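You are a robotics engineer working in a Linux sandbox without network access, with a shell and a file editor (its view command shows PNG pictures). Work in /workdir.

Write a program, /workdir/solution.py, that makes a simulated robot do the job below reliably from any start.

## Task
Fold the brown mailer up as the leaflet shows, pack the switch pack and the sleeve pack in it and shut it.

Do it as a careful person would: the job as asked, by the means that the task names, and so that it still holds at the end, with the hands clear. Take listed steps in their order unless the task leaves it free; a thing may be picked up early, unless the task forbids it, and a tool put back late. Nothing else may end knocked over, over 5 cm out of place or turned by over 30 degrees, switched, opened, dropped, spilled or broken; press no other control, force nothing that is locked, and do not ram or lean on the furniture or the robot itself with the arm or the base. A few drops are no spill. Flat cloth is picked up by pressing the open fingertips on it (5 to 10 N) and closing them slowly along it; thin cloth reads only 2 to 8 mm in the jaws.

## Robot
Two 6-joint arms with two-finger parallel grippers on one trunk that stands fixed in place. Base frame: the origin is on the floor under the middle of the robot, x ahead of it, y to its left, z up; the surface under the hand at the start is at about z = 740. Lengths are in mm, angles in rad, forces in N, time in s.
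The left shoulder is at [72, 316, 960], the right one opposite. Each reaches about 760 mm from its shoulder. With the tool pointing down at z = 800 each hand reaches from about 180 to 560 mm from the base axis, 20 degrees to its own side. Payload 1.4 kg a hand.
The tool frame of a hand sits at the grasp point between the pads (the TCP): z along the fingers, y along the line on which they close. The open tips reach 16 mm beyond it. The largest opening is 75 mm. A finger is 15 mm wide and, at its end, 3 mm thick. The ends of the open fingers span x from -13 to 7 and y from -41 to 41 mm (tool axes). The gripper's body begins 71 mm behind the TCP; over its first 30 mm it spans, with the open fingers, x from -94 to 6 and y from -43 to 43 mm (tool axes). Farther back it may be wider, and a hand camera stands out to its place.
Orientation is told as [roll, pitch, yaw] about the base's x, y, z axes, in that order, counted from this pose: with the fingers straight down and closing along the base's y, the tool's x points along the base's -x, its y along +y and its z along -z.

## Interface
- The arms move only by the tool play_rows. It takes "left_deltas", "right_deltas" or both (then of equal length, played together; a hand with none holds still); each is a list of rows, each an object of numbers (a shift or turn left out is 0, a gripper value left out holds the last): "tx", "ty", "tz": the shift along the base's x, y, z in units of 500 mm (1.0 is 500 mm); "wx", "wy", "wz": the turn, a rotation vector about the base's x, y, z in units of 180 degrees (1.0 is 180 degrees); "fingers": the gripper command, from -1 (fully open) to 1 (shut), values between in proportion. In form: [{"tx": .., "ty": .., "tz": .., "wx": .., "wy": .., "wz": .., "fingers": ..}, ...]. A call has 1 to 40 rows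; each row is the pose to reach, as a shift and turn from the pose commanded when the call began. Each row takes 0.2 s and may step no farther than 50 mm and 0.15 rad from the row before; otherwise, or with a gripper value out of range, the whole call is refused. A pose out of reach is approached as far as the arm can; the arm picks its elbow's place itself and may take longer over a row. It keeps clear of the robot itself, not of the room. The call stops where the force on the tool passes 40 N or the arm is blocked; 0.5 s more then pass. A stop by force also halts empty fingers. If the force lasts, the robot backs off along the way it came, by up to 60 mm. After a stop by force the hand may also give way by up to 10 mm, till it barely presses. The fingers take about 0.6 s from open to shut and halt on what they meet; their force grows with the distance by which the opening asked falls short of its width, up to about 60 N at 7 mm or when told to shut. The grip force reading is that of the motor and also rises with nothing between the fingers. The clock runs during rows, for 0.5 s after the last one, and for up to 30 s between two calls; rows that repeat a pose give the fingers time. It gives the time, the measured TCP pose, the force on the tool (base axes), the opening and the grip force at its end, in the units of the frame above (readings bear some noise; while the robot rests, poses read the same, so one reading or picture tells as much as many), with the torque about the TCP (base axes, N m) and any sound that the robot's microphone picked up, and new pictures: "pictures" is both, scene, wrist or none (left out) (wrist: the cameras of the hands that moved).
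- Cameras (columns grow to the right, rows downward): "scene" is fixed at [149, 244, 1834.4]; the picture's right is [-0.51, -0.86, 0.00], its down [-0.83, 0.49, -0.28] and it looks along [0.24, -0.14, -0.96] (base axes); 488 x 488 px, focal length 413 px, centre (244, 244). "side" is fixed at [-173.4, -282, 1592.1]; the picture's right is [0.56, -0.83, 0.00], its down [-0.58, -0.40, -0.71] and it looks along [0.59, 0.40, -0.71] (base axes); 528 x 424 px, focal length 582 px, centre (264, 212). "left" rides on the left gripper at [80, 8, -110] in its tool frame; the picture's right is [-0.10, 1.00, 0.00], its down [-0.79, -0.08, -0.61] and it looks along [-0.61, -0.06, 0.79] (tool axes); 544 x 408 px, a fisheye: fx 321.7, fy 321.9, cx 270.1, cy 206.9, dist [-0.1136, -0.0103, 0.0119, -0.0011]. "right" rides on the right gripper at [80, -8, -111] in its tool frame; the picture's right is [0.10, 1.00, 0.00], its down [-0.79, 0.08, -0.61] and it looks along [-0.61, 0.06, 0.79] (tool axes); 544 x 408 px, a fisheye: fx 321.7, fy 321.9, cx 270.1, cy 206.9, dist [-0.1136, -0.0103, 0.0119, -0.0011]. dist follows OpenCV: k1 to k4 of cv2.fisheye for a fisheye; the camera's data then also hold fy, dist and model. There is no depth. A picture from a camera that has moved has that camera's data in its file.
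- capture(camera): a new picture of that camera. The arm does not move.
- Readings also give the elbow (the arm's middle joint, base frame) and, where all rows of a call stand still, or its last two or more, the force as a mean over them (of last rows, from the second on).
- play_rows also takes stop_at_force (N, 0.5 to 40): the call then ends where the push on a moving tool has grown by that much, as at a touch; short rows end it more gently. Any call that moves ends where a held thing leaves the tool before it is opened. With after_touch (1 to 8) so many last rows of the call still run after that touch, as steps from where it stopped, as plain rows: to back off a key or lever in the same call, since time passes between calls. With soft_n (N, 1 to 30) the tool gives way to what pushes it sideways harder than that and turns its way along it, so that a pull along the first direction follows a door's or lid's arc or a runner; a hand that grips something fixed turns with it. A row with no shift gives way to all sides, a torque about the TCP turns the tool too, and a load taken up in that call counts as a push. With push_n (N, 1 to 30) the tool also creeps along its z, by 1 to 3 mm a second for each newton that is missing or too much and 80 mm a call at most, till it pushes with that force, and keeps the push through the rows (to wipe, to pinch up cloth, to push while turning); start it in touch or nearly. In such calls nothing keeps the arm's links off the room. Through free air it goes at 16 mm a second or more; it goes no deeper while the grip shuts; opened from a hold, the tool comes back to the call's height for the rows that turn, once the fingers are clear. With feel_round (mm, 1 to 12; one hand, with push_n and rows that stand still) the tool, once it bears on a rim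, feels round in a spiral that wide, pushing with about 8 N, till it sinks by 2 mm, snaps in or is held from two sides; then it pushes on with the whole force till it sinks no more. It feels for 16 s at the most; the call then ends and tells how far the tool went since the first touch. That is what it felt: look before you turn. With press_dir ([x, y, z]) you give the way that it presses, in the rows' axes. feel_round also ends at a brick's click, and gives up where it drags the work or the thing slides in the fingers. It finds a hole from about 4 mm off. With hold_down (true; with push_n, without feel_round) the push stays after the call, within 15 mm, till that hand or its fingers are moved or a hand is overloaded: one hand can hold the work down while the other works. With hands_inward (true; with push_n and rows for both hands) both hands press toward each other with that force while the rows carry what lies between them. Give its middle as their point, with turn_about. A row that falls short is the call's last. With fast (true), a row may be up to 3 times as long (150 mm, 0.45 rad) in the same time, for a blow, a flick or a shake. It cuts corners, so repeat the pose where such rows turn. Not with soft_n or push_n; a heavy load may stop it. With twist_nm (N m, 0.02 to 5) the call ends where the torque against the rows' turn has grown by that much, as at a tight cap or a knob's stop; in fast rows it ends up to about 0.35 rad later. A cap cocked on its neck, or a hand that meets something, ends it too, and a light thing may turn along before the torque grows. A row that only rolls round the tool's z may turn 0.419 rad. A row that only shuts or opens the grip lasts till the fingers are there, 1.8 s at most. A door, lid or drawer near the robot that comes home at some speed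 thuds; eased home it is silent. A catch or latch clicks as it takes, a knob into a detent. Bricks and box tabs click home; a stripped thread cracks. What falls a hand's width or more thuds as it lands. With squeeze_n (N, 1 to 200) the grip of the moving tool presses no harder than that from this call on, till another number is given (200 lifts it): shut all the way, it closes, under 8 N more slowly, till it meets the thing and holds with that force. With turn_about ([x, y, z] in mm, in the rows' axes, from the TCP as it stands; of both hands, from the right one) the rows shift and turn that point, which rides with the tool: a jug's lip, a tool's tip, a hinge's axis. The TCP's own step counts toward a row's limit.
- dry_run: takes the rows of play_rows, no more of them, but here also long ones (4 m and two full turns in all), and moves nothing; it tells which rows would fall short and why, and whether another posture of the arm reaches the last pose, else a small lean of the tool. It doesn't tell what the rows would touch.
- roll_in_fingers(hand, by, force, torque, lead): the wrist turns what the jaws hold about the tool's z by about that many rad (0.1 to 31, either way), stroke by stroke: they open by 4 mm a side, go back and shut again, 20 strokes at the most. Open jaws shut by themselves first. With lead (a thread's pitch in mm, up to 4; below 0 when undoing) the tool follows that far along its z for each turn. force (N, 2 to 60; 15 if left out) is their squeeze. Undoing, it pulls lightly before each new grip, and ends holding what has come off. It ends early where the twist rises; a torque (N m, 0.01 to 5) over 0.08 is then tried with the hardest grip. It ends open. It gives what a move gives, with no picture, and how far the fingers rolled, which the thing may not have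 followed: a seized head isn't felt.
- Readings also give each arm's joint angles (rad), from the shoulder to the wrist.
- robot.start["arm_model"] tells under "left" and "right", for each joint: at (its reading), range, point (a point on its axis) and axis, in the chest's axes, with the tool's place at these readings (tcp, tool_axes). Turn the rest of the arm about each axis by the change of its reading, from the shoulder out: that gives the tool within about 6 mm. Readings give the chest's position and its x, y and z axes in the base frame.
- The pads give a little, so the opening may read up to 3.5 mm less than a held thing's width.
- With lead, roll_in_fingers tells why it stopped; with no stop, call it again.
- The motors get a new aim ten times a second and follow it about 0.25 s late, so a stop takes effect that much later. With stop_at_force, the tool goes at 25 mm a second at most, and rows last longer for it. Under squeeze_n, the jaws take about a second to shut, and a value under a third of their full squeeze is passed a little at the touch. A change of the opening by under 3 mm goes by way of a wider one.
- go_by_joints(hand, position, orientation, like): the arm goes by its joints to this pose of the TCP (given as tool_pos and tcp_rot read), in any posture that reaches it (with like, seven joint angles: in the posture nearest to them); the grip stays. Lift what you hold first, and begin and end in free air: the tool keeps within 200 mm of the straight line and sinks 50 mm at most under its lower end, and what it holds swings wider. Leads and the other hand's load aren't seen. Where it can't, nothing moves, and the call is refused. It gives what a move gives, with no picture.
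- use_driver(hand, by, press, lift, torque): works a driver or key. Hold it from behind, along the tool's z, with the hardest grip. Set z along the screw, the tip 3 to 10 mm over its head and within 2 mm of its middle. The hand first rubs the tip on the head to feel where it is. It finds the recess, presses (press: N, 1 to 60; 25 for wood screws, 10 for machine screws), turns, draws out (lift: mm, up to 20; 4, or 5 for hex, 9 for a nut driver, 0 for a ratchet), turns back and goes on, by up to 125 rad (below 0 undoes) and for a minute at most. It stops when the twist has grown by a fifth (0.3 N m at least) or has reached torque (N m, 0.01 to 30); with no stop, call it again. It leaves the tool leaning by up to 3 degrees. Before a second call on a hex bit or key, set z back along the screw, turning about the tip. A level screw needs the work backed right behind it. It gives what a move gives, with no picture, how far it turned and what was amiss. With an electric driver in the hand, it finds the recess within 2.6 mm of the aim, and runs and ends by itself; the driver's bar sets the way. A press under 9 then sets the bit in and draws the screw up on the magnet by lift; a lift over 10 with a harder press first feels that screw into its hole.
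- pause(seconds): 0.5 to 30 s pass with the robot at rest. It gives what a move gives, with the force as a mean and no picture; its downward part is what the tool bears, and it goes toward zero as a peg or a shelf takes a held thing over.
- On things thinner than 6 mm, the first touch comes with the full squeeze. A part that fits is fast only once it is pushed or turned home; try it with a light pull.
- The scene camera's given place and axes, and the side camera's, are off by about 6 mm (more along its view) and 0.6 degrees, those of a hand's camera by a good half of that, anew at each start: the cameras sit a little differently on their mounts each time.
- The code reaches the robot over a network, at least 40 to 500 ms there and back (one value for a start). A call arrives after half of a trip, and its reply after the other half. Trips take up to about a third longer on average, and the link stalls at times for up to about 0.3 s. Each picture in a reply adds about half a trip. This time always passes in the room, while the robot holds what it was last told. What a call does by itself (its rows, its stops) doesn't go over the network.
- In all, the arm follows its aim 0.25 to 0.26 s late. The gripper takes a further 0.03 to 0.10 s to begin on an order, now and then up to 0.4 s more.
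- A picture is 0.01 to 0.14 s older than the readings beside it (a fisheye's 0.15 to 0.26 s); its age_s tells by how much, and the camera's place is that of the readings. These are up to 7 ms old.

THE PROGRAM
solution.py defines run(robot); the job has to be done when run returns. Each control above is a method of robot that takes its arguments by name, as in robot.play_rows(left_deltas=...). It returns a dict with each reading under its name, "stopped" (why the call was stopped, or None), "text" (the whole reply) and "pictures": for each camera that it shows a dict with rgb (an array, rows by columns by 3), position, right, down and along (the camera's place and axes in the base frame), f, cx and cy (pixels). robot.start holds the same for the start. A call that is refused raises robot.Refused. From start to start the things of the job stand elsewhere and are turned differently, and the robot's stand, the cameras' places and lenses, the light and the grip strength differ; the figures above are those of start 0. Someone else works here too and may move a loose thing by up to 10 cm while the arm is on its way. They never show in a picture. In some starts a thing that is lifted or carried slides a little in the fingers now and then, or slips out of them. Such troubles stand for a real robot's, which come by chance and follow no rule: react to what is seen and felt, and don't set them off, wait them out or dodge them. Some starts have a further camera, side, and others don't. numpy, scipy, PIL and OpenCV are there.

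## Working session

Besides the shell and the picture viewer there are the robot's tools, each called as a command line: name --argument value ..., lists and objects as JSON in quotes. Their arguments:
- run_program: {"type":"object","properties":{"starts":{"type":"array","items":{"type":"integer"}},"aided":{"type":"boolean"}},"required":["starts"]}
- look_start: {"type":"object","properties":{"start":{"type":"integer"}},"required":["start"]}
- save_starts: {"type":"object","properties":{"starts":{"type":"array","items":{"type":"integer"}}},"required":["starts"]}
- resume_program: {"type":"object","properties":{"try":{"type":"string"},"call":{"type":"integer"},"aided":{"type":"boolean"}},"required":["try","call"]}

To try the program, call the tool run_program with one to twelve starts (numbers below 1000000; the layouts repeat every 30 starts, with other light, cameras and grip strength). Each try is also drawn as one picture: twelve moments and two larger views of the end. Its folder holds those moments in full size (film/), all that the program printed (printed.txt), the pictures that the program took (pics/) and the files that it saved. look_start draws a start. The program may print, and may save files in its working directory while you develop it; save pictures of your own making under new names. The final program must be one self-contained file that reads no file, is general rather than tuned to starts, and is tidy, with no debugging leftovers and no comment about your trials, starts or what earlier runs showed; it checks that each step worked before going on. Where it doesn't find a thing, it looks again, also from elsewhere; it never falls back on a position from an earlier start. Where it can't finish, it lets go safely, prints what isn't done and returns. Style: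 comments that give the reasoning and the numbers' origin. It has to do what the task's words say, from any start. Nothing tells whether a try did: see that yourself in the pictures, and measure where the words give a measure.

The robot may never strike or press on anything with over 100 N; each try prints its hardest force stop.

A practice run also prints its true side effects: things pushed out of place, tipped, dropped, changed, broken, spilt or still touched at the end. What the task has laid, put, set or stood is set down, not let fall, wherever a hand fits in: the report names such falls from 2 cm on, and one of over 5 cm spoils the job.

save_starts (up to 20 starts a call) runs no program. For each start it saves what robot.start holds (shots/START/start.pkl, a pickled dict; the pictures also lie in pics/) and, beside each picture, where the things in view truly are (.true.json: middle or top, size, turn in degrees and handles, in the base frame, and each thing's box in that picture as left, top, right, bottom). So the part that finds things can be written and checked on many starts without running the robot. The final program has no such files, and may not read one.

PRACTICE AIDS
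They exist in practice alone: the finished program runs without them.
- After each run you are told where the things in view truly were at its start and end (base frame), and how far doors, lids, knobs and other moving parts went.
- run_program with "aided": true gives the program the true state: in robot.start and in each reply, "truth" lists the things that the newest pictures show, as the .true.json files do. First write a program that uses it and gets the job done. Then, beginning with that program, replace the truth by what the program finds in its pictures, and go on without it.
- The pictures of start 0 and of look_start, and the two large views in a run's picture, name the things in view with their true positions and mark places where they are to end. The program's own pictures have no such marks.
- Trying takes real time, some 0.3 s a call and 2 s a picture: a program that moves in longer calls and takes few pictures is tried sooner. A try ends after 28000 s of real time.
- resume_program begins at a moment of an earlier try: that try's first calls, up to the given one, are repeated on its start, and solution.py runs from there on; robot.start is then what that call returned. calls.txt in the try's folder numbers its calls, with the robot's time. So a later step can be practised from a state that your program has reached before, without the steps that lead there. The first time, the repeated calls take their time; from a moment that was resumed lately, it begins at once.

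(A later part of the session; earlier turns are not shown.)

View /workdir/runs/104_start166/film.png

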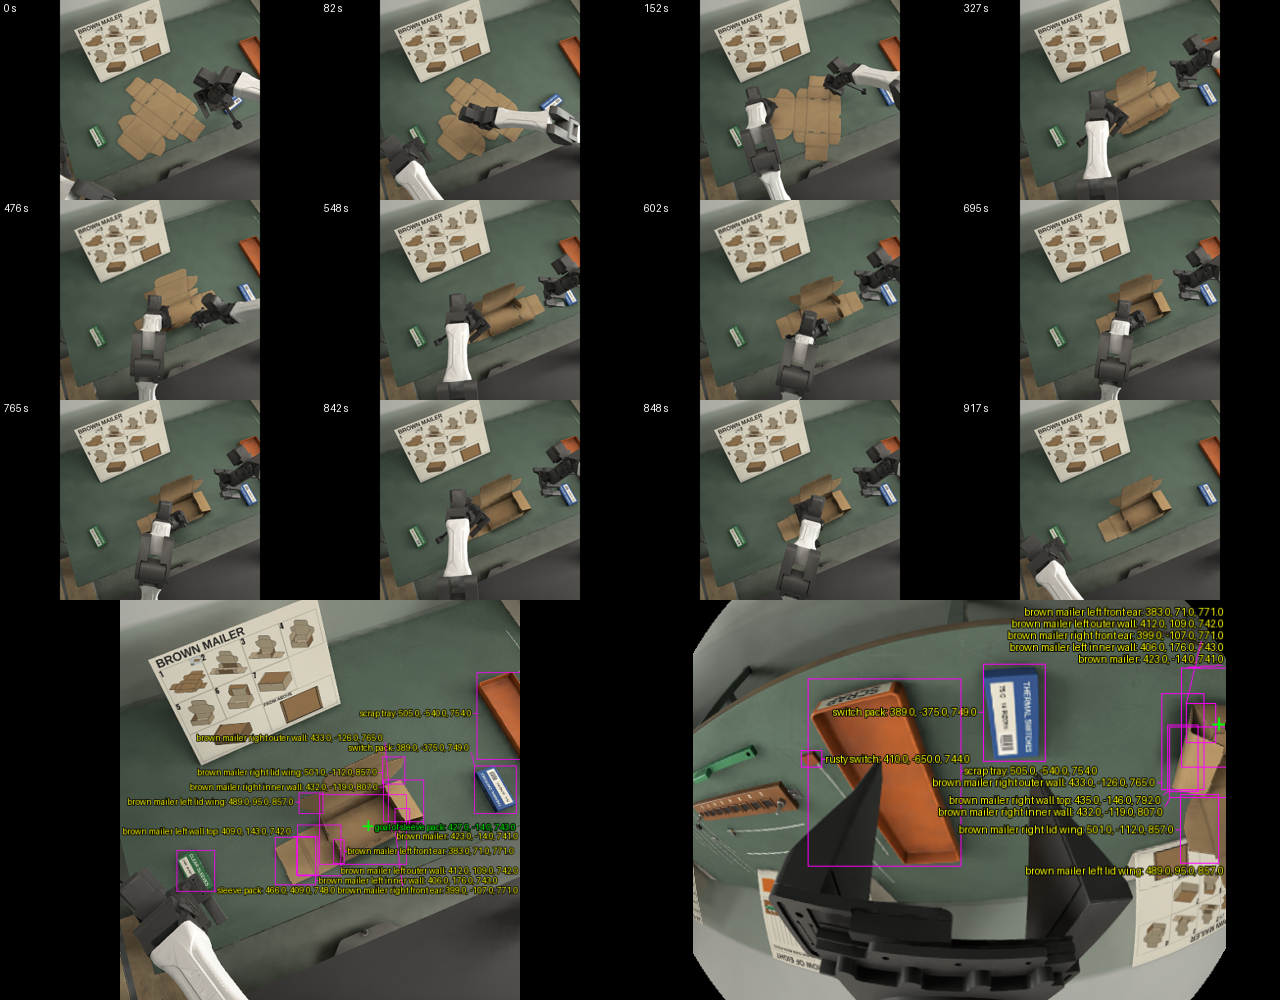

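View /workdir/runs/104_start160/film.png

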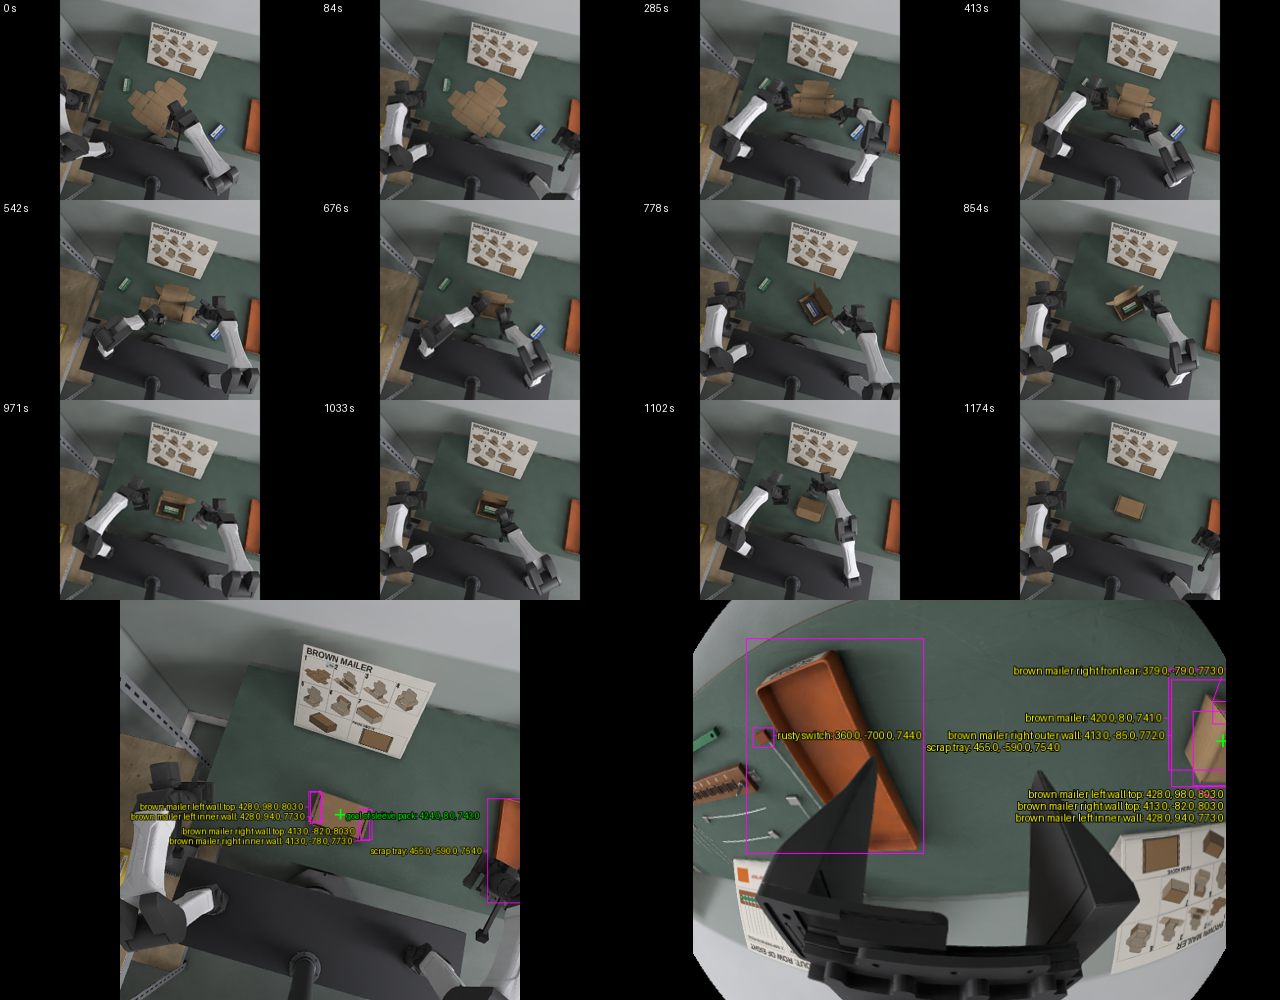

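```bash
cd /workdir; cat src/h_fold.py
```

```text
class Folder(Packer):
    """The folds. A crease springs back to 0.6 of the most that it was bent, and gets that far only if it is held
    for some 15 s. So every right angle is made by bending to about 150 degrees and waiting."""
    CREEP = 20
    tries = 0       # how often the step under way has failed

    # Lifting flat card off the table

    def pry_way(self, arm, x, y, radius, duck=0, press=4.4):
        """No finger gets under flat card. So the inner face of one open finger presses on the flap's edge, towards
        its crease at (x, y), and lifts it by friction: under 4 N the edge slips off, at 6 N it snaps away.
        It starts slowly, for the crease to yield. As it rises, the hand leans back by `duck` degrees, away from
        the lid's wing."""
        g = arm.sign
        inward, R = -g * Y, turn(g * X, -5) @ aim(-g * 90, 0, g * 90)

        def at(angle, more=0, push=press, lift=0.3):
            c, s, steep = np.cos(rad(angle)), np.sin(rad(angle)), rad(max(angle - 22, 0))
            force = push * (inward * np.cos(steep) - Z * np.sin(steep)) + lift * (s * inward + c * Z)
            point = (x, g * y, 0) + (radius + more) * (s * Z - c * inward) - HALF * inward
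            leaning = turn(Y, -np.interp(angle, (28, 56), (0, duck))) @ R
            return dict(to=self.put(point, leaning, low_corner(R, 50)), force=self.along(*force))
        return [at(20, 14, 0, 0), at(0, 5, 0, 0), at(0, 5, 0, -2.5), at(0, 0, 4, -2.5), dict(at(0, lift=-1.5), rows=3),
                *[dict(at(a), rows=3 if a < 44 else 1) for a in range(4, 77, 4)], at(68, 14, 0, 0), at(68, 26, 0, 0)]

    def pry(self, arm, name, crease, least):
        """Pry till the flap stays up by at least this angle; each partial lift makes the next one easier.
        The joints' friction may eat a newton of the push, so that is raised if the edge keeps slipping off."""
        w = self.world
        for press in (4.4, 4.6, 5.0, 5.4):
            if w[name] >= least:
                return
            self.approach(arm, name, lambda: self.pry_way(arm, *crease)[0]["to"], 50, (0, 0, -12))
            self.see(2, cameras=(arm.hand,))
            self.unsure = (name,)
            self.move(arm, *self.pry_way(arm, *crease, press=press))
            arm.task = None
            self.see(2, cameras=(arm.hand,), **{name: (least - 2, 15)})
        if w[name] < least:
            raise Trouble("the flap does not come up")

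    # Front and back wall

    def edge_grip(self, arm, F, u, v, slant, flip):
        """The jaws on the panel with the frame F at (u, v), coming in from the arm's side, `slant` degrees askew."""
        z = np.array([arm.sign * np.cos(rad(slant)), -np.sign(v) * np.sin(rad(slant)), 0])
        R = np.c_[np.cross(Z, z), Z, z]
        return F @ hand_at((-arm.sign * u, v, 0), R * [-1, -1, 1] if R[1, 0] * v * flip > 0 else R)

    def wall_way(self, arm, name):
        """A wall is stiffer than the blank is heavy, so it is twisted up by its ear while the hand presses down
        through it. To keep the wrist in its range the ear is bent along, and over the first 45 degrees the blank
        slides round. Gives the panels and the tool pose, each as a function of the wall's angle."""
        slant, flip, u, ear_angles, slide = {("back", "L"): (36, 1, 120, (56, 25, 0, -23), (5, 5, -20)),
                                             ("front", "R"): (40, -1, 112, (42, 35, 0, -22), (5, -15, -12)),
                                             ("front", "L"): (36, 1, 120, (10, 8, 0, -22), (0, 0, 0))}[name, arm.tag]
        w, ear, start, first = self.world, name[0] + "ear" + arm.tag, self.place(), self.world[name]
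        folds, v = {n: w[n] for n in NAMES[1:]}, 94.5 if name == "back" else -94.5

        def panels(angle):
            x, y, heading = start + np.multiply(slide, max(0, min(angle, 45) - first) / 45)
            return frames(pose(turn(Z, heading - 90), (x, y, TABLE + HALF)),
                          {**folds, name: angle, ear: np.interp(angle, (0, 45, 90, 147), ear_angles)})
        return panels, lambda angle: self.edge_grip(arm, panels(angle)[ear], u, v, slant, flip)

    def fold_wall(self, arm, name, wish, top):
        """Twist a wall to `top`. Bent to its limit and held there, it then stays anywhere from 72 to 88 degrees."""
        w, other, ear = self.world, self.other(arm), name[0] + "ear" + arm.tag
        crease, lying, full = (82 if name == "back" else -82, 90, 52.3), w[name] < 35, top > 140
        if not lying and not full:
            return
        panels, tool = self.wall_way(arm, name)
        angles = [a for a in (20, 45, 70, 100, 125) if w[name] < a < top] + [w[name], top]
        self.bring(np.add(wish, (0, 0, -20 * min(w[name] / 45, 1) * (name == "back"))),
                   poses_of(arm, [tool(w[name]) @ pose(None, -50 * Z), *map(tool, angles),
                                  *(self.pry_way(arm, *crease)[::11] if lying else ())])
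                   + poses_of(other, [self.flap_pose(other)]),
                   [apply(F, OUTLINES[n]) for a in angles for n, F in panels(a).items()])
        self.hold_flap(other)
        if w[name] < 15:
            self.pry(arm, ear, crease, 30)
        else:
            self.see(2)
        first, (panels, tool) = w[name], self.wall_way(arm, name)
        # The jaws open no wider than keeps the lower finger off the table.
        self.approach(arm, "ear", lambda: tool(first), {"back": 44, "front": 24}[name] if lying else 31)
        self.move(arm, tool(first), speed=50)
        self.pinch(arm)
        arm.way_out, self.unsure = (30, (0, 0, -45)), (name, ear)
        if lying:
            self.watch(other)
        last = 73 if full else 60
        try:
            self.move(arm, *[dict(to=tool(a), force=-min(9, 2 + a / 12) * Z) for a in np.linspace(first, top, 14)])
            if arm.opening < 0.6:
                raise Trouble("the ear slipped out of the jaws")
            if full:
                # The crease takes 0.8 N m, under which the wrist gives way by 5 degrees: ask for that much more.
                arm.trim[3:] = np.clip(arm.shortfall()[3:], -0.11, 0.11)
                self.move(arm, dict(force=-10 * Z, rows=2))
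                self.wait(1.5 * self.CREEP)
                arm.trim[3:] = 0
            self.move(arm, *[dict(to=tool(a), force=-(a - last + 10) / 9 * Z) for a in np.linspace(top, last, 10)])
        finally:
            M = panels(last)["floor"]
            w.expect(x=(M[0, 3], 10), y=(M[1, 3], 10), yaw=(deg(np.arctan2(M[1, 0], M[0, 0])), 6),
                     **{name: (75 if full else 54, 5), ear: (0 if full else 15, 10)})
        self.watch(arm)
        # On the way the side flap bends the far ear back a little, and the gripper's body does so to the wing.
        bent = [name[0] + "ear" + other.tag] * full + ["wing" + arm.tag] * (name == "back")
        self.see(**{part: (-9, 8) for part in bent})
        if w[name] < (66 if full else 38):
            raise Trouble(f"the {name} wall stays at {w[name]:.0f} degrees")

    # Ears and wings

    def sweep_way(self, arm, name):
        """A shut fingertip pushes an ear or a wing round its crease. Gives the ways there and back."""
        g, w = arm.sign, self.world
        # Where it pushes, how far round, and the hand's yaw, lean and spin at first and at last. It comes in well
        # behind the card: a nearly stretched arm may be 10 mm off, and a tip that meets the edge sticks there.
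        u, v, top, behind, early, late = {"bear": (126, 82, 150, 35, (-85, 50, 90), (-20, 48, 35)),
                                          "fear": (126, -82, 150, 21, (-55, 32, 60), (-75, 30, 60)),
                                          "wing": (118, 162, 158, 26, (-75, 65, 90), (-20, 65, 50))}[name[:4]]

        def at(angle, beyond=0, off=5, push=False):
            F, turned = w.panels(**{name: angle})[name], np.clip((angle - 20) / 80, 0, 1)
            R = self.bench()[:3, :3] @ aim(*(early + turned * np.subtract(late, early)) * (g, 1, g))
            force = 0.8 + (name[:4] == "wing") * max(angle - 110, 0) / 25
            point = apply(F, (-g * (u + beyond), v, -5)) - (off - 5) * F[:3, 2] * (1, 1, 0)
            return dict(to=hand_at(point, R), force=push * force * F[:3, 2])
        first = w[name]
        pushing = [at(a, push=True) for a in np.linspace(first, top, 12)]
        return ([at(first, 46 * (first < 40), behind), at(first, 1, behind), *pushing, dict(pushing[-1], rows=2)],
                [at(120), at(95), at(70), at(60, 8, 20)])

    def sweep(self, arm, name, wait):
        there, back = self.sweep_way(arm, name)
        self.approach(arm, name, lambda: there[0]["to"], 0, (0, 0, 0))
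        arm.way_out, self.unsure = (0, (0, 0, -50)), (name,)
        self.move(arm, *there, speed=70)
        self.wait(wait)
        self.move(arm, *back, speed=100)
        arm.task = None
        self.world.expect(**{name: (86, 6)})

    def fold_ear(self, arm, wall, x):
        """An ear's lower edge would dig into the side flap if its wall stood upright, so the other hand holds
        the front wall at 75 degrees; the lid's weight does that for the back wall."""
        w, other, ear = self.world, self.other(arm), wall[0] + "ear" + arm.tag
        if w[ear] >= 60:
            return
        self.bring((x, 0, 0), poses_of(arm, self.sweep_way(arm, ear)[0]) + poses_of(other, [self.front_pose(other)]))
        self.watch(arm)
        self.hold_front(other, 75)
        self.see(3, cameras=(arm.hand,))
        self.sweep(arm, ear, 0.6 * self.CREEP)
        self.watch(arm)
        w.loosen(back=4)
        self.see(2, (ear,), (arm.hand,))
        if w[ear] < 60:
            raise Trouble("the ear still stands out")

    # Side walls

    def ear_pose(self, arm, angle):
        w, ear = self.world, "bear" + arm.tag
        fold = w.panels(back=angle)[ear] @ inv(w.panels(back=90, **{ear: 90})[ear])
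        return fold @ self.put((25, arm.sign * 90, 36), aim(0, 44))

    def right_back(self, arm):
        """Pull the back wall upright by its ear: the ear's corner would jam the side wall's fold below 85 degrees."""
        w = self.world
        self.approach(arm, "back ear", lambda: self.ear_pose(arm, w["back"]), 30, (0, 0, -45))
        self.move(arm, self.ear_pose(arm, w["back"]), speed=50)
        self.pinch(arm)
        self.move(arm, *[self.ear_pose(arm, a) for a in np.linspace(w["back"], 91, 4)],
                  dict(force=self.along(-1.5, 0, -4), rows=3))
        self.watch(arm)
        self.see(2, cameras=(arm.hand,), back=(88, 4))

    def roll_stop(self, arm, y, height, opening, tilt=0, force=(0, 0)):
        """The inner finger's tip at this place across the box; the outer finger is `opening` farther out."""
        g = arm.sign
        return dict(to=self.put((-7, g * y, height), turn(X, -g * tilt) @ aim(0, 31), TIP - g * opening / 2 * Y),
                    open=opening, force=self.along(0, g * force[0], force[1]))

    def roll_way(self, arm):
        """The shut fingers slip under the pried flap and raise it. They open as they go, so that the outer finger
        keeps the outer wall upright while the inner one curls the inner wall over the ears and down."""
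        at = functools.partial(self.roll_stop, arm)

        def raised(angle, tilt, opening=0, radius=100):
            c, s = np.cos(rad(angle)), np.sin(rad(angle))
            return at(93.2 + radius * c + 4 * s, HALF + radius * s, opening, tilt)

        def astride(angle):
            a, tilt = rad(angle - 3), min(104 - angle, 50)
            across, up = np.cos(a) - np.cos(rad(tilt)), np.sin(a) + np.sin(rad(tilt))
            return at(93.2 + 53 * across, HALF + 53 * up, 53, tilt)
        outer = self.world["outer" + arm.tag]
        if outer > 30:      # it has sprung open again and hovers over the ears: take it between the open fingers
            way = [astride(a) for a in np.linspace(max(outer - 12, 36), 90, 7)]
            return [dict(way[0], to=way[0]["to"] @ pose(None, -60 * Z)), *way, at(48, 55, 56), at(51, 45, 56),
                    at(56, 35, 54), at(62, 30, 48)]
        return [at(240, 22, 0, 50), at(228, 8, 0, 50), at(202, 8, 0, 50), raised(15, 50, 0, 105), raised(30, 45),
                *[raised(45 + 50 * s, 38 * (1 - s), 75 * s) for s in np.linspace(0, 1, 11)],
                at(66, 96, 75), at(52, 80, 75), at(49, 64, 75), at(51, 45, 69), at(56, 35, 58), at(62, 30, 48)]

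    def latch(self, arm):
        """The tabs meet the floor 17 degrees short of upright and would wedge there, so the walls are pinched
        together low down. A light grip then lets the inner wall be stroked down into the slots."""
        at = functools.partial(self.roll_stop, arm)
        if arm.miss()[2] > 14:
            raise Trouble("the inner wall does not go down")
        lowest = at(65, 13, 36, force=(1, -2))
        self.move(arm, at(64, 20, 40, force=(1, -2)), lowest, dict(lowest, rows=4),
                  at(74, 13, 22), at(80, 13, 15), at(89, 13, 0), dict(rows=4), speed=40)
        if not 6 < arm.opening < 12:
            raise Trouble(f"the side wall is {arm.opening} mm thick")
        self.move(arm, dict(open=0, rows=5), dict(force=-12 * Z, rows=4), squeeze_n=4)
        self.move(arm, dict(open=0, force=-8 * Z, rows=4), squeeze_n=200)
        # Stiff jaws don't ease off by themselves. Set a little apart and canted, they press as lightly, with the
        # inner finger's tip alone.
        for tilt in (-8.5, -10.5):
            if "click" not in self.heard:
                self.move(arm, dict(at(85, 13, 12, -2), rows=4), at(85, 20, 12, -2), dict(at(85, 20, 12, tilt), rows=4),
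                          at(85, 20, 12, tilt, (0, -8)), dict(at(85, 9, 12, tilt, (0, -8)), speed=20),
                          dict(force=-12 * Z, rows=3), at(85, 10, 12, -2))

    def seat(self, arm):
        """Press on the side wall's top till its tabs have clicked and are right home."""
        for x, force in ((-15, 21), (-25, 24), (-5, 27)):
            top = self.press_pose((x, arm.sign * 89.5, 63), aim(0, 31), 0)
            self.approach(arm, "top", lambda: top, 0, top[2, :3] * 18)
            self.move(arm, shifted(top, 7 * Z))
            self.settle(arm)
            self.move(arm, top, dict(force=-force * Z, rows=8), dict(force=-force * Z, rows=3), speed=30)
            self.release(arm)
            if "click" in self.heard:
                return
        raise Trouble("the tabs do not click home")

    def fold_side(self, arm):
        w, other, t = self.world, self.other(arm), arm.tag
        crease = -7, 157.6, 63, 22
        home = {part + t: (angle, 0.3) for part, angle in dict(fear=90, bear=90, outer=90, top=86, inner=94).items()}
        walled = other.tag in self.latched
        self.bring((405, 0, 0), poses_of(arm, self.pry_way(arm, *crease)[::11] + self.roll_way(arm)[1::3])
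                   + (self.side_hold(other) if walled else poses_of(other, [self.front_pose(other)])),
                   by=other if walled else None)
        self.watch(arm)
        if 30 < w["outer" + t] < 80 and not walled:
            self.right_back(other)
        self.hold_side(other, 12) if walled else self.hold_front(other, 89)
        self.see(3, cameras=(arm.hand,))
        if w["outer" + t] <= 30:
            self.pry(arm, "top" + t, crease, 11 - max(w["outer" + t], 0))
            if w["back"] < (84 if walled else 89):
                self.right_back(arm)
        if w["outer" + t] < 80:
            self.approach(arm, "side flap's edge", lambda: self.roll_way(arm)[0]["to"],
                          self.roll_way(arm)[0]["open"], (0, 0, 0))
            self.heard, self.unsure, arm.way_out = "", ("side" + t,), (30, (-18, 0, -72))
            self.move(arm, *self.roll_way(arm), speed=60)
            w.expect(**home)
            self.latch(arm)
            self.watch(arm)
            self.see(3, () if "click" in self.heard else self.unsure, ("scene", arm.hand))
        if w["outer" + t] < 80:
            raise Trouble("the side wall springs open")
        self.unsure = ("side" + t,)
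        self.seat(arm)
        w.expect(**home)
        self.latched += t

    # The lid's flaps

    def tuck_pose(self, arm, angle, lid):
        return self.edge_grip(arm, self.world.panels(tuck=angle, lid=lid)["tuck"], 56, 252, 40, -1)

    def fold_tuck(self, arm):
        """Twist the tuck flap over. The lid is bent back meanwhile, which spares the wrist a quarter of the turn."""
        w, other = self.world, self.other(arm)

        def way():
            return [dict(to=self.tuck_pose(arm, a, -a / 4.4), force=self.along(min(a / 15, 4), 0, -2))
                    for a in np.linspace(w["tuck"], 115, 12)]

        def grip():
            return self.tuck_pose(arm, w["tuck"], w["lid"])
        if w["tuck"] > 45:
            return
        self.bring((395, 0, -12), poses_of(arm, [grip() @ pose(None, -45 * Z), *way()[::-2]]) + self.side_hold(other),
                   [self.card(lid=-15)], by=other)
        self.watch(arm)
        self.hold_side(other, 12)
        self.see(3)
        self.approach(arm, "tuck flap", grip, 34, (0, 0, -48))
        self.move(arm, grip(), speed=50)
        self.pinch(arm)
        self.unsure = ("tuck",)
        self.move(arm, *way())
        self.wait(self.CREEP)
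        self.move(arm, *[self.tuck_pose(arm, *angles) for angles in ((95, -15), (80, -8), (62, -3))], speed=60)
        w.expect(tuck=(60, 7), lid=(-3, 4))
        self.watch(arm)
        self.see(2, ("tuck",))
        if w["tuck"] <= 45:
            raise Trouble(f"the tuck flap stays at {w['tuck']:.0f} degrees")

    def fold_wing(self, arm):
        """A wing has to stay at 87 degrees or so, else it lands on the side wall."""
        w, other, name = self.world, self.other(arm), "wing" + arm.tag
        self.bring((408, 0, 0), poses_of(arm, self.sweep_way(arm, name)[0][::3]) + self.side_hold(other), by=other)
        self.watch(arm)
        self.hold_side(other)
        self.see(3)
        for _ in range(2):
            self.sweep(arm, name, self.CREEP)
            self.watch(arm)
            self.see(2, (name,))
            if w[name] > 84:
                return
        if w[name] < 78:
            raise Trouble(f"the wing stays at {w[name]:.0f} degrees")

    # The lid

    def ridge_stop(self, arm, angle, force=0.0):
        """A shut finger laid across the ridge between the lid and the tuck flap, its tip 22 mm beyond it."""
        g, tilt = arm.sign, np.interp(angle, (0, 22), (38, 58))
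        ridge = apply(inv(self.bench()) @ self.world.panels(lid=angle, back=91)["lid"], (-g * 4, 227, -2))
        point = ridge + turn(Y, -max(tilt, angle)) @ (-22 * Z) + turn(Y, -tilt) @ (4 * X)
        R = turn(Y, -tilt) @ aim(-g * 90, 18)
        return dict(to=self.put(point, R, TIP + 4 * X), force=self.along(-force / 5 * (angle < 40), 0, -force))

    def crease_lid(self, arm):
        """Bend the lid over from its ridge; the push is straight down, so the box needs no holding.
        It goes as far as the tuck flap lets it before that lands on the front wall."""
        w = self.world

        def way():
            first = w["lid"] + w["back"] - 91
            return [self.ridge_stop(arm, first)] + [self.ridge_stop(arm, a, min(5, 1 + a / 5))
                                                    for a in (5, 15, 25, 35, 45, 55, 65, 73, 80) if a > first]
        if w["lid"] > 40:
            return
        self.bring((408, 0, 0), poses_of(arm, way()) + self.closing_poses(arm), by=self.other(arm))
        self.watch(self.other(arm), arm)
        self.see(3)
        self.approach(arm, "lid", lambda: way()[0]["to"], 0, way()[0]["to"][:3, :3].T @ self.along(12, 0, 14))
        self.unsure = ("lid",)
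        self.move(arm, *way(), speed=40)
        self.wait(self.CREEP)
        self.move(arm, *[self.ridge_stop(arm, *stop) for stop in ((72, 3), (62, 1), (50, 0), (40, 0))], speed=60)
        w.expect(lid=(49, 8), back=(91, 1))
        w.loosen(tuck=6)
        self.watch(arm)
        self.see(6, ("lid",))
        if w["lid"] <= 40:
            raise Trouble(f"the lid stays at {w['lid']:.0f} degrees")

    def wedge_stop(self, arm, lid, tuck, on, opening=None, tilt=None, force=(0, 0)):
        """The open hand astride the ridge, one finger at the lid and one at the tuck flap. The finger `on` that
        panel touches it; with no opening and tilt given, both touch."""
        g, F = arm.sign, self.world.panels(lid=lid, tuck=tuck)
        points = {name: apply(inv(self.bench()) @ F[name], (-g * 8, v, -2))
                  for name, v in (("lid", 189), ("tuck", 263.5))}
        span = points["lid"] - points["tuck"]
        opening = min(np.linalg.norm(span), 75) if opening is None else opening
        R = turn(Y, -(deg(np.arctan2(span[2], span[0])) if tilt is None else tilt)) @ aim(-g * 90, 36)
        side = np.sign(R[0, 1]) * (1 if on == "lid" else -1)
        return dict(to=self.put(points[on], R, TIP + (4, side * opening / 2, 0)), open=opening,
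                    force=self.along(force[0], 0, force[1]))

    def closing_way(self, arm):
        """One finger bends the tuck flap under till it lies on the wings. The jaws then keep it there and take the
        lid down till the flap's edge is behind the front wall. Last, the other finger presses the lid home."""
        lid, tuck, at = self.world["lid"], self.world["tuck"], functools.partial(self.wedge_stop, arm)
        lid = max(lid, 45)
        return ([at(lid, tuck - 25, "tuck", 60, 45)]
                + [at(lid - a / 15, tuck + a, "tuck", 60, 45, (a / 26, 0)) for a in np.linspace(0, 118 - tuck, 7)],
                [at(lid - 2, 116, "tuck", 52, force=(2.1, 0)), dict(at(lid - 1, 114, "tuck", force=(1.9, 0)), rows=4),
                 at(60, 114, "tuck", force=(1.7, -1)), at(69, 114, "tuck", force=(1.2, -2))],
                [at(70, 100, "lid", 52, 18, (0, -2)), at(76, 100, "lid", 56, 8, (0, -3))],
                [at(84, 100, "lid", 56, -6, (0, -7)), at(92, 100, "lid", 56, -10, (0, -12))])

    def backstop_pose(self, arm, gap=0, height=0):
        """An open hand set on the table so that one finger stands just behind the back wall, past its middle.
        The arms come close there, so with each new try it stays farther to its own side."""
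        return self.press_pose((110 + gap, arm.sign * (12 * self.tries - 26), height), aim(-arm.sign * 90, 42), 56)

    def closing_poses(self, arm):
        other = self.other(arm)
        return (poses_of(arm, [part[k] for part in self.closing_way(arm) for k in (0, -1)])
                + poses_of(other, [self.backstop_pose(other, 34, 20)]))

    def tuck_in(self, arm):
        other = self.other(arm)
        self.watch(arm, opening=60)
        self.approach(other, "backstop", lambda: self.backstop_pose(other, 15, 20), 56, (0, 0, 0))
        other.way_out = 56, other.goal[:3, :3].T @ self.along(15, other.sign * 40, 25)
        self.move(other, self.backstop_pose(other, 7, 7), speed=50)
        self.settle(other)
        self.move(other, self.backstop_pose(other, 0, 5), self.backstop_pose(other), dict(force=-7 * Z), speed=30)
        *ways, press = self.closing_way(arm)
        self.approach(arm, "lid", lambda: ways[0][0]["to"], 60, (0, 0, 0))
        arm.way_out = 60, press[-1]["to"][2, :3] * 70
        self.settle(arm, within=2)
        for stops in ways:
            self.move(arm, *stops, speed=40)
        self.world.expect(lid=(82, 5), tuck=(97, 5))
        self.rest(other)

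    def shut_lid(self, arm):
        w, self.unsure = self.world, ("closure",)
        if w["lid"] < 72 or w["tuck"] < 75:
            self.tuck_in(arm)
        else:
            self.approach(arm, "lid", lambda: self.closing_way(arm)[-1][0]["to"], 56, (-24, 0, -32))
        self.move(arm, *self.closing_way(arm)[-1], speed=40)
        self.wait(self.CREEP)
        w.expect(lid=(90, 4), tuck=(89, 3))
        self.watch(arm, self.other(arm))
        self.see(6, self.unsure, ("scene", *HANDS))
        if w["lid"] > 72:       # the last few degrees show only from the side
            self.watch(arm, self.other(arm), level=True)
            self.see(lid=(89, 5), tuck=(91, 2))
        if w["lid"] + w["back"] < 176 or w["tuck"] < 80:
            raise Trouble(f"the lid stays at {w['lid']:.0f} degrees and its flap at {w['tuck']:.0f}")

    # Steps and their failure

    def attempt(self, what, step, *args):
        """Do a step. Each step starts from what is seen and raises Trouble unless it sees or feels that it worked."""
        for tries in range(4):
            self.tries = tries
            try:
                if tries:
                    self.recover()
                self.unsure = ()
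                if self.measured == len(self.arms):
                    self.mind_packs()
                return step(*args)
            except Exception as trouble:    # also a refused call, or a plan that can't be computed from what is seen
                print(f"{what}: {trouble}")
        raise Trouble(what)

    def with_both(self, action):
        """Each arm does this, the one that holds the box down last. If the first is hemmed in, it waits its turn."""
        first, second = sorted(self.arms.values(), key=lambda arm: np.linalg.norm(arm.force))
        try:
            action(first)
        except Trouble:
            action(second)
            action(first)
        else:
            action(second)

    def recover(self):
        """Let go, stand back and look at everything anew."""
        self.with_both(self.release)
        if self.measured < len(self.arms):
            return
        self.with_both(self.watch)
        self.world.loosen(**{name: 5 for name in ("front", "back", "lid") if self.world[name] > 20})
        self.see(8, doubt=self.unsure)

    def steps(self):
        """The job in the leaflet's order. A wall's wished place is where the wrist has most room for its twist.
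        The right wrist can lift the front wall off the table but not bend it fully, so the left one takes over."""
        L, R = self.left, self.right
        return [("find the things", self.survey),
                *[(f"measure the {arm.hand} arm", self.calibrate, arm) for arm in (L, R)],
                *[(f"lay the {name} aside", self.lay_aside, name) for name in PACKS],
                ("fold the back wall", self.fold_wall, L, "back", (400, 30, 35), 152),
                ("lift the front wall", self.fold_wall, R, "front", (430, 15, 18), 105),
                ("fold the front wall", self.fold_wall, L, "front", (428, 4, 7), 151),
                *[(f"fold the {arm.hand} {wall} ear", self.fold_ear, arm, wall, x)
                  for arm, x in ((L, 414), (R, 400)) for wall in ("back", "front")],
                *[(f"fold the {arm.hand} side wall", self.fold_side, arm) for arm in (R, L)],
                ("pack the switch pack", self.pack, "switch pack", 3),
                ("pack the sleeve pack", self.pack, "sleeve pack", 21),
                ("fold the tuck flap", self.fold_tuck, L),
                *[(f"fold the {arm.hand} wing", self.fold_wing, arm) for arm in (L, R)],
                ("crease the lid", self.crease_lid, L),
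                ("shut the lid", self.shut_lid, L)]

    def work(self):
        steps = self.steps()
        try:
            while steps:
                self.attempt(*steps[0])
                steps.pop(0)
            print("The mailer is folded, packed and shut.")
        except Trouble:
            print("Not done:", "; ".join(step[0] for step in steps))
        for action in (self.release, self.rest):
            try:
                self.with_both(action)
            except Exception as trouble:
                print(f"clear the hands: {trouble}")


def run(robot):
    Folder(robot).work()
```

```bash
cd /workdir/runs/104_start166; ls; sed -n 225,390p calls.txt | cut -c1-150 | head -170; ls pics | tail -130 | tr '\n' ' '
```

```text
calls.txt
film
film.png
pics
printed.txt
solution.py
225 535.8 s play_rows
226 540.3 s play_rows
227 540.5 s capture
228 543.7 s play_rows
229 547.9 s play_rows
230 548.1 s capture
231 548.5 s capture
232 548.8 s capture
233 549.3 s capture
234 549.5 s capture
235 553.3 s play_rows
236 557.0 s play_rows
237 557.2 s capture
238 562.7 s play_rows
239 562.8 s capture
240 563.2 s capture
241 563.4 s capture
242 567.3 s play_rows
243 570.2 s play_rows
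244 570.4 s capture
245 572.6 s play_rows
246 574.5 s play_rows
247 576.0 s play_rows
248 576.1 s capture
249 580.4 s play_rows
250 585.1 s play_rows
251 597.7 s pause
252 599.4 s play_rows
253 602.5 s play_rows
254 602.6 s capture
255 602.9 s capture
256 603.9 s play_rows
257 605.4 s play_rows
258 605.5 s capture
259 610.4 s play_rows
260 610.5 s capture
261 619.3 s play_rows
262 622.0 s play_rows
263 622.1 s capture
264 625.9 s play_rows
265 626.0 s capture
266 634.8 s play_rows
267 637.5 s play_rows
268 637.6 s capture
269 640.7 s play_rows
270 642.4 s play_rows
271 644.2 s play_rows
272 646.3 s play_rows
273 649.0 s play_rows
274 654.2 s play_rows
275 654.3 s capture
276 659.8 s play_rows
277 667.2 s play_rows
278 668.8 s play_rows
279 672.1 s play_rows
280 674.5 s play_rows
281 676.0 s play_rows
282 681.2 s play_rows
283 686.0 s play_rows
284 687.5 s play_rows
285 690.8 s play_rows
286 694.6 s play_rows
287 694.7 s capture
288 694.9 s capture
289 698.2 s play_rows
290 700.7 s play_rows
291 701.6 s play_rows
292 701.7 s capture
293 702.1 s capture
294 702.3 s capture
295 702.8 s capture
296 703.9 s play_rows
297 707.4 s play_rows
298 707.5 s capture
299 709.4 s play_rows
300 711.2 s play_rows
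301 713.3 s play_rows
302 715.9 s play_rows
303 721.3 s play_rows
304 721.4 s capture
305 724.7 s play_rows
306 724.9 s capture
307 727.1 s play_rows
308 729.0 s play_rows
309 730.4 s play_rows
310 730.6 s capture
311 735.4 s play_rows
312 741.2 s play_rows
313 744.6 s play_rows
314 747.1 s play_rows
315 748.5 s play_rows
316 753.2 s play_rows
317 757.9 s play_rows
318 760.7 s play_rows
319 764.5 s play_rows
320 764.6 s capture
321 764.8 s capture
322 768.1 s play_rows
323 770.6 s play_rows
324 771.5 s play_rows
325 771.6 s capture
326 772.0 s capture
327 772.2 s capture
328 772.7 s capture
329 773.8 s play_rows
330 777.5 s play_rows
331 777.6 s capture
332 779.7 s play_rows
333 781.6 s play_rows
334 783.6 s play_rows
335 786.3 s play_rows
336 791.6 s play_rows
337 791.8 s capture
338 794.9 s play_rows
339 795.0 s capture
340 797.3 s play_rows
341 799.1 s play_rows
342 800.6 s play_rows
343 800.8 s capture
344 805.4 s play_rows
345 810.7 s play_rows
346 814.1 s play_rows
347 816.6 s play_rows
348 818.1 s play_rows
349 823.2 s play_rows
350 827.9 s play_rows
351 830.8 s play_rows
352 834.5 s play_rows
353 834.6 s capture
354 834.8 s capture
355 838.1 s play_rows
356 840.6 s play_rows
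357 841.5 s play_rows
358 841.6 s capture
359 842.0 s capture
360 842.2 s capture
361 842.7 s capture
362 843.8 s play_rows
363 847.5 s play_rows
364 847.7 s capture
365 849.6 s play_rows
366 851.4 s play_rows
367 853.5 s play_rows
368 856.1 s play_rows
369 861.5 s play_rows
370 861.6 s capture
371 864.7 s play_rows
372 864.9 s capture
373 866.9 s play_rows
374 868.8 s play_rows
375 870.2 s play_rows
376 870.4 s capture
377 874.8 s play_rows
378 880.6 s play_rows
379 884.0 s play_rows
380 886.5 s play_rows
381 888.0 s play_rows
382 892.6 s play_rows
383 897.3 s play_rows
384 900.2 s play_rows
385 904.1 s play_rows
386 904.2 s capture
387 904.4 s capture
388 907.8 s play_rows
389 911.7 s play_rows
390 916.8 s play_rows
207_scene.json 207_scene.png 211_left.json 211_left.png 218_left.json 218_left.png 219_scene.json 219_scene.png 222_left.json 222_left.png 229_left.json 229_left.png 230_scene.json 230_scene.png 234_scene.json 234_scene.png 236_scene.json 236_scene.png 237_left.json 237_left.png 238_right.json 238_right.png 241_scene.json 241_scene.png 245_right.json 245_right.png 252_right.json 252_right.png 255_scene.json 255_scene.png 256_left.json 256_left.png 257_right.json 257_right.png 258_scene.json 258_scene.png 259_scene.json 259_scene.png 262_scene.json 262_scene.png 264_scene.json 264_scene.png 265_left.json 265_left.png 266_right.json 266_right.png 269_scene.json 269_scene.png 273_right.json 273_right.png 280_right.json 280_right.png 281_scene.json 281_scene.png 284_right.json 284_right.png 286_right.json 286_right.png 289_right.json 289_right.png 291_right.json 291_right.png 295_right.json 295_right.png 302_right.json 302_right.png 315_scene.json 315_scene.png 316_right.json 316_right.png 320_scene.json 320_scene.png 321_left.json 321_left.png 322_right.json 322_right.png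 323_scene.json 323_scene.png 326_scene.json 326_scene.png 332_left.json 332_left.png 334_scene.json 334_scene.png 338_right.json 338_right.png 349_scene.json 349_scene.png 350_right.json 350_right.png 354_scene.json 354_scene.png 355_left.json 355_left.png 356_right.json 356_right.png 357_scene.json 357_scene.png 360_scene.json 360_scene.png 366_left.json 366_left.png 368_scene.json 368_scene.png 372_right.json 372_right.png 382_scene.json 382_scene.png 383_right.json 383_right.png 387_scene.json 387_scene.png 388_left.json 388_left.png 389_right.json 389_right.png 390_scene.json 390_scene.png 393_scene.json 393_scene.png 399_left.json 399_left.png 401_scene.json 401_scene.png 405_right.json 405_right.png 415_scene.json 415_scene.png 416_right.json 416_right.png 
```

```bash
cd /workdir; cat dev/dbg.py; cat dev/mk.sh dev/r.sh dev/t.sh dev/p.py
```

```text
import pickle, os, traceback, glob, copy
np.set_printoptions(precision=1, suppress=True, linewidth=200)
SHORT={"front wall":"front","back wall":"back","lid":"lid","tuck flap":"tuck"}
for _a,_b in (("left","L"),("right","R")):
    for _c,_d in (("front ear","fear"),("back ear","bear"),("lid wing","wing"),("outer wall","outer"),("wall top","top"),("inner wall","inner")): SHORT[_a+" "+_c]=_d+_b
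class Logged:
    def __init__(s, robot):
        s._r = robot; s.start = robot.start; s.Refused = robot.Refused; s.n=0; s.truth={}; s.t=0
    def __getattr__(s, n):
        if n.startswith("_"): raise AttributeError(n)
        f = getattr(s._r, n)
        def g(**k):
            r = f(**k); s.n+=1; s.t=r.get("t",s.t)
            for l in r["text"].split("\n"):
                if l and not l.startswith(('t:','left_','right_','chest','truth','taken','stops so')) and 'joints allow' not in l and n!="capture": print("   #",s.n,l[:160])
            if r.get("pictures"):
                for t in r.get("truth",[]):
                    if t["name"][13:] in SHORT: s.truth[SHORT[t["name"][13:]]]=t["now"]
                    if t["name"]=="brown mailer": s.truth["M"]=(*t["centre"],t["yaw"],t["tilt"])
                    if t["name"].endswith("pack"): s.__dict__.setdefault("packs",{})[t["name"]]=t
            return r
        return g
class Dev:
    shots=0
    def view(s,name):
        v=super().view(name); s.__dict__.setdefault("fresh",[]).append(v); return v
    def _send(s,steps,options):
        q0={a:a.q.copy() for a in steps[0]}
        try: return super()._send(steps,options)
        finally:
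            for a in steps[0]:
                g=s.world.true_joints(a.hand,a.goal); n=s.world.true_joints(a.hand,a.now())
                if g is None or n is None: continue
                f=lambda v:" ".join("%6.2f"%x for x in v)
                open("joints.txt","a").write("%3d %s %2d | mv %s | strain %s | lag %s | short %s | F %s | felt %s | miss %s | q %s\n"%(s.robot.n,a.hand[0],len(steps),f(deg(a.q-q0[a])),f(deg(a.strain())),f(a.lag),f(deg(g-n)),f(a.force),f(a.felt),f(a.miss()),f(a.q)))
    def report(s,tag,*a):
        w=s.world; tr=s.robot.truth; last=s.__dict__.setdefault('last',{}); new=[k for k in sorted(tr) if k!="M" and (abs(tr[k]-last.get(k,0))>2.5 or tag.startswith("see") and abs(tr[k]-w[k])>4)]
        line="%d t%d %s %s | %.0f,%.0f,%.0f"%(s.robot.n,s.robot.t,tag," ".join("%.2f"%x if isinstance(x,float) else str(x) for x in a),*s.place())
        if "M" in tr: M=tr["M"]; line+=" e(%.0f,%.0f,%.0f)%s"%(w["x"]-M[0],w["y"]-M[1],wrap(w["yaw"]-M[3])," tilt%d"%M[4] if M[4]>2 else "")
        line+=" "+" ".join("%s=%.0f%s"%(k,tr[k],"/%.0f"%w[k] if tag.startswith("see") and abs(tr[k]-w[k])>2 else "") for k in new)
        for n,t in s.robot.__dict__.pop("packs",{}).items():
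            c=np.array(t["centre"])
            if np.linalg.norm(c-last.get(n,0))>4 and (tag.startswith("see") or "down" in tag) and not (last.get(n+"in") and np.linalg.norm(c[:2]-s.place()[:2])<30):
                line+=" %s%s,%d"%(n[:2],ii(c),t["tilt"]); last[n]=c; last[n+"in"]=np.linalg.norm(c[:2]-s.place()[:2])<30
        open("report.txt","a").write(line+"\n"); last.update({k:tr[k] for k in new})
        vs=[]
        for v in s.__dict__.get("fresh",[]):
            u=copy.copy(v); u.soft=None; u.rgb=cv2.imencode(".jpg",u.rgb,[1,96,7,0x111111])[1]; u.hidden=cv2.imencode(".png",u.hidden)[1]; vs.append(u.__dict__)
        pickle.dump(dict(n=s.robot.n,tag=tag,views=vs,world=dict(w.__dict__),truth=dict(tr),arms={h:(a.now(),a.opening,a.q) for h,a in s.arms.items()},full={h:{k:v for k,v in a.__dict__.items() if k!="world"} for h,a in s.arms.items()},st={k:getattr(s,k,None) for k in ("latched","unsure","packs")}),open("shots.pkl","ab"))
        s.fresh=[]; s.robot.truth={}
    def see(s,*a,**k):
        sh="FAIL"
        try: sh=super().see(*a,**k); return sh
        finally: s.report("see:"+caller(),sh)
    def track(s):
        r=super().track()
        if r and caller()!="see": s.report("MOVED:"+caller())
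        return r
    def note_pack(s,name,T):
        P=s.packs.get(name)
        if P is not None and T is not None and np.linalg.norm(P[:3,3]-T[:3,3])>14: print("PACK SHIFT",caller(),name,ii(P[:2,3]),ii(T[:2,3]),s.robot.n)
        super().note_pack(name,T)
    def locate(s,name):
        print("locate",caller(),name,s.robot.n); super().locate(name)
    def snap(s,tag,arm):
        if "truth" in s.robot.start or PEEK:
            for c in ("side" if "side" in s.fixed else "scene",arm.hand): s.view(c)
        s.report(tag,arm.tag,ii(apply(inv(s.bench()),arm.tip())),"m"+ii(arm.miss()@s.bench()[:3,:3]),"op%.1f"%arm.opening)
    def move(s,arm,*a,**k):
        super().move(arm,*a,**k); s.mover=arm.hand
        if caller() in SNAP: s.snap(caller(),arm)
    def travel(s,arm,T,opening=None):
        d=DROP.get(int(os.getcwd().split("start")[1].split("_")[0]))
        if d and arm.load is not None and caller()=="carry_in" and arm.task.startswith(d[0]) and not s.__dict__.get("dropped"):
            rows=s.route(arm,T); k=next((i for i,r in enumerate(rows) if np.linalg.norm(r[0][:2,3]-s.place()[:2])<=d[1]),None)
            if k is not None:
                s.dropped=True; s.play({arm:rows[:k+1]+[(rows[k][0],rows[k][1],arm.opening+12)]*3}); s.snap("see:drop",arm); raise Trouble("DROPPED")
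        super().travel(arm,T,opening)
    def wait(s,t):
        if t>2: s.snap("top",s.arms[s.mover])
        super().wait(t)
    def attempt(s,what,step,*args):
        done=s.__dict__.setdefault("finished",[])
        if what in done: return
        if len(done)>=UPTO: raise Trouble("upto")
        open("report.txt","a").write("== %d %s\n"%(len(done),what))
        try: super().attempt(what,step,*args)
        finally:
            if s.__dict__.get("fresh"): s.report("see:end")
        done.append(what); s.check("s%d"%len(done))
    def check(s,tag):
        st={k:v for k,v in s.__dict__.items() if k not in("robot","world","arms","left","right","views","overview","fresh","table")}; st["tab"]=s.table.__dict__
        d=dict(st=st,world=s.world.__dict__,arms={h:{k:v for k,v in a.__dict__.items() if k!="world"} for h,a in s.arms.items()},overview=[v.__dict__ for v in s.__dict__.get("overview",[])])
        r=s.robot.pause(seconds=0.5); d["n"]=s.robot.n; d["tag"]=tag; d["key"]=np.r_[r["t"],r["left_tool_pos"],r["right_tool_pos"]]
        pickle.dump(d,open("ck_%s.pkl"%tag,"wb")); open("report.txt","a").write("ck %d t%d\n"%(s.robot.n,s.robot.t))
        open("/workdir/dev/ck.txt","a").write(" ".join(map(str,d["key"]))+" "+os.path.abspath("ck_%s.pkl"%tag)+"\n")
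        if not QUIET: print("CHECKPOINT",tag,"call",s.robot.n)
DROP={}
QUIET=True; SNAP=set(); UPTO=99; PEEK=False
import builtins,sys
def print(*a,**k):
    line=" ".join(map(str,a)); open("report.txt","a").write("!! "+line[:200]+"\n")
    if line.startswith(("Not done","The mailer")): builtins.print(line[:60])
def ii(v): return "("+",".join("%d"%round(x) for x in v)+")"
def caller(): return sys._getframe(2).f_code.co_name
def run(robot):
    s,tag=begin(robot,Folder)
    try: s.work()
    except Exception: print(traceback.format_exc()[-200:]); raise
def restore(robot,run,n):
    """state as reported at call n of that run"""
    d=glob.glob("/workdir/runs/"+run)[0]; k=[int(l.split()[1]) for l in open(d+"/report.txt") if l.startswith("ck ")]
    s,_=begin(robot,Folder,d+"/ck_s%d.pkl"%(int(open(d+"/report.txt").read().split("== ")[1].split()[0])+sum(c<=n for c in k))); f=open(d+"/shots.pkl","rb")
    while True:
        r=pickle.load(f)
        if r["n"]==n: break
    s.world.__dict__.update(r["world"]); s.robot.n=n; s.__dict__.update(r.get("st",{}))
    for h,a in s.arms.items():
        if "full" in r: a.__dict__.update(r["full"][h])
        else: a.told=read_pose(robot.start,h); a.goal=a.now(); a.task=None
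    return s
def tell(s,tag,arm,*names):
    s.view(arm.hand); s.view("side" if "side" in s.fixed else "scene"); tr=dict(s.robot.truth)
    builtins.print(s.robot.n,tag,ii(apply(inv(s.bench()),arm.tip())),"op%.1f"%arm.opening,*["%.1f"%tr.get(k,np.nan) for k in names]); s.report(tag); return tr
def begin(robot,cls,given=None):
    robot=Logged(robot); C=type("D",(Dev,cls),{}); r=robot.start
    if r["t"]==0: return C(robot),None
    key=np.r_[r["t"],r["left_tool_pos"],r["right_tool_pos"]]
    e,_,f=min((np.abs(np.array(l.split()[:7],float)-key).sum(),-i,l.split()[7]) for i,l in enumerate(open("/workdir/dev/ck.txt")))
    f=given or f; d=pickle.load(open(f,"rb")); print("resumed",f,"mismatch %.1f"%e)
    s=C.__new__(C); s.things={}; s.__dict__.update(d["st"]); s.robot=robot; robot.n=d["n"]; s.world=World(); s.world.__dict__.update(d["world"]); s.arms={}
    for h in HANDS:
        a=Arm.__new__(Arm); a.__dict__.update(d["arms"][h]); a.world=s.world; a.read(r); s.arms[h]=a
    s.table=Table.__new__(Table); s.table.__dict__.update(s.tab); s.left,s.right=s.arms.values(); s.overview=[]
    for v in d["overview"]: u=View.__new__(View); u.__dict__.update(v); s.overview.append(u)
    return s,d["tag"]
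#!/bin/bash
cd /workdir; cat src/*.py dev/dbg.py "$@" > solution.py; python3 -m py_compile solution.py
#!/bin/bash
# r.sh RUN [first step] [last step]
sed -n "/^== ${2:-0} /,/^== $(( ${3:-98} + 1 )) /p" /workdir/runs/$1*/report.txt | sed -E 's/fear/f/g; s/bear/b/g; s/outer/o/g; s/inner/i/g; s/ top([LR])/ t\1/g; s/wing([LR])/w\1/g; s/see:(fold_)?//; s/ t[0-9]+ / /; s/ +\|//' | cut -c1-200
#!/bin/bash
# troubles of a batch
cd /workdir; for d in runs/$1*/; do grep '^!!\|MOVED\|FAIL' $d/report.txt | grep -v 'heard: click\|The mailer is folded' | sed "s|^|${d:9:-1} |; s/(the readings.*//; s/; the commanded.*//" | cut -c1-170; done
"""p.py RUN cols scale name... -> dev/a.png from the run's own pics"""
import sys,cv2,numpy as np
run,cols,sc=sys.argv[1],int(sys.argv[2]),float(sys.argv[3]); ims=[]
for n in sys.argv[4:]:
    im=cv2.imread('/workdir/runs/%s/pics/%s.png'%(run,n))
    if 'scene' in n: im=cv2.resize(im[170:335,140:360],(544,408),interpolation=cv2.INTER_CUBIC)
    im=cv2.resize(im,(int(544*sc),int(408*sc)),interpolation=cv2.INTER_AREA); cv2.putText(im,n,(3,12),0,0.45,(255,255,255),1,cv2.LINE_AA); ims.append(im)
h,w=ims[0].shape[:2]; S=np.zeros((h*-(-len(ims)//cols),w*cols,3),np.uint8)
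for k,i in enumerate(ims): S[k//cols*h:k//cols*h+h,k%cols*w:k%cols*w+w]=i
cv2.imwrite('/workdir/dev/a.png',S)
```

```bash
cd /workdir; python3 dev/p.py 104_start166 3 1 238_right 245_right 252_right 257_right 256_left 266_right 273_right 280_right 302_right 316_right 321_left 322_right
```

```text
(no output)
```

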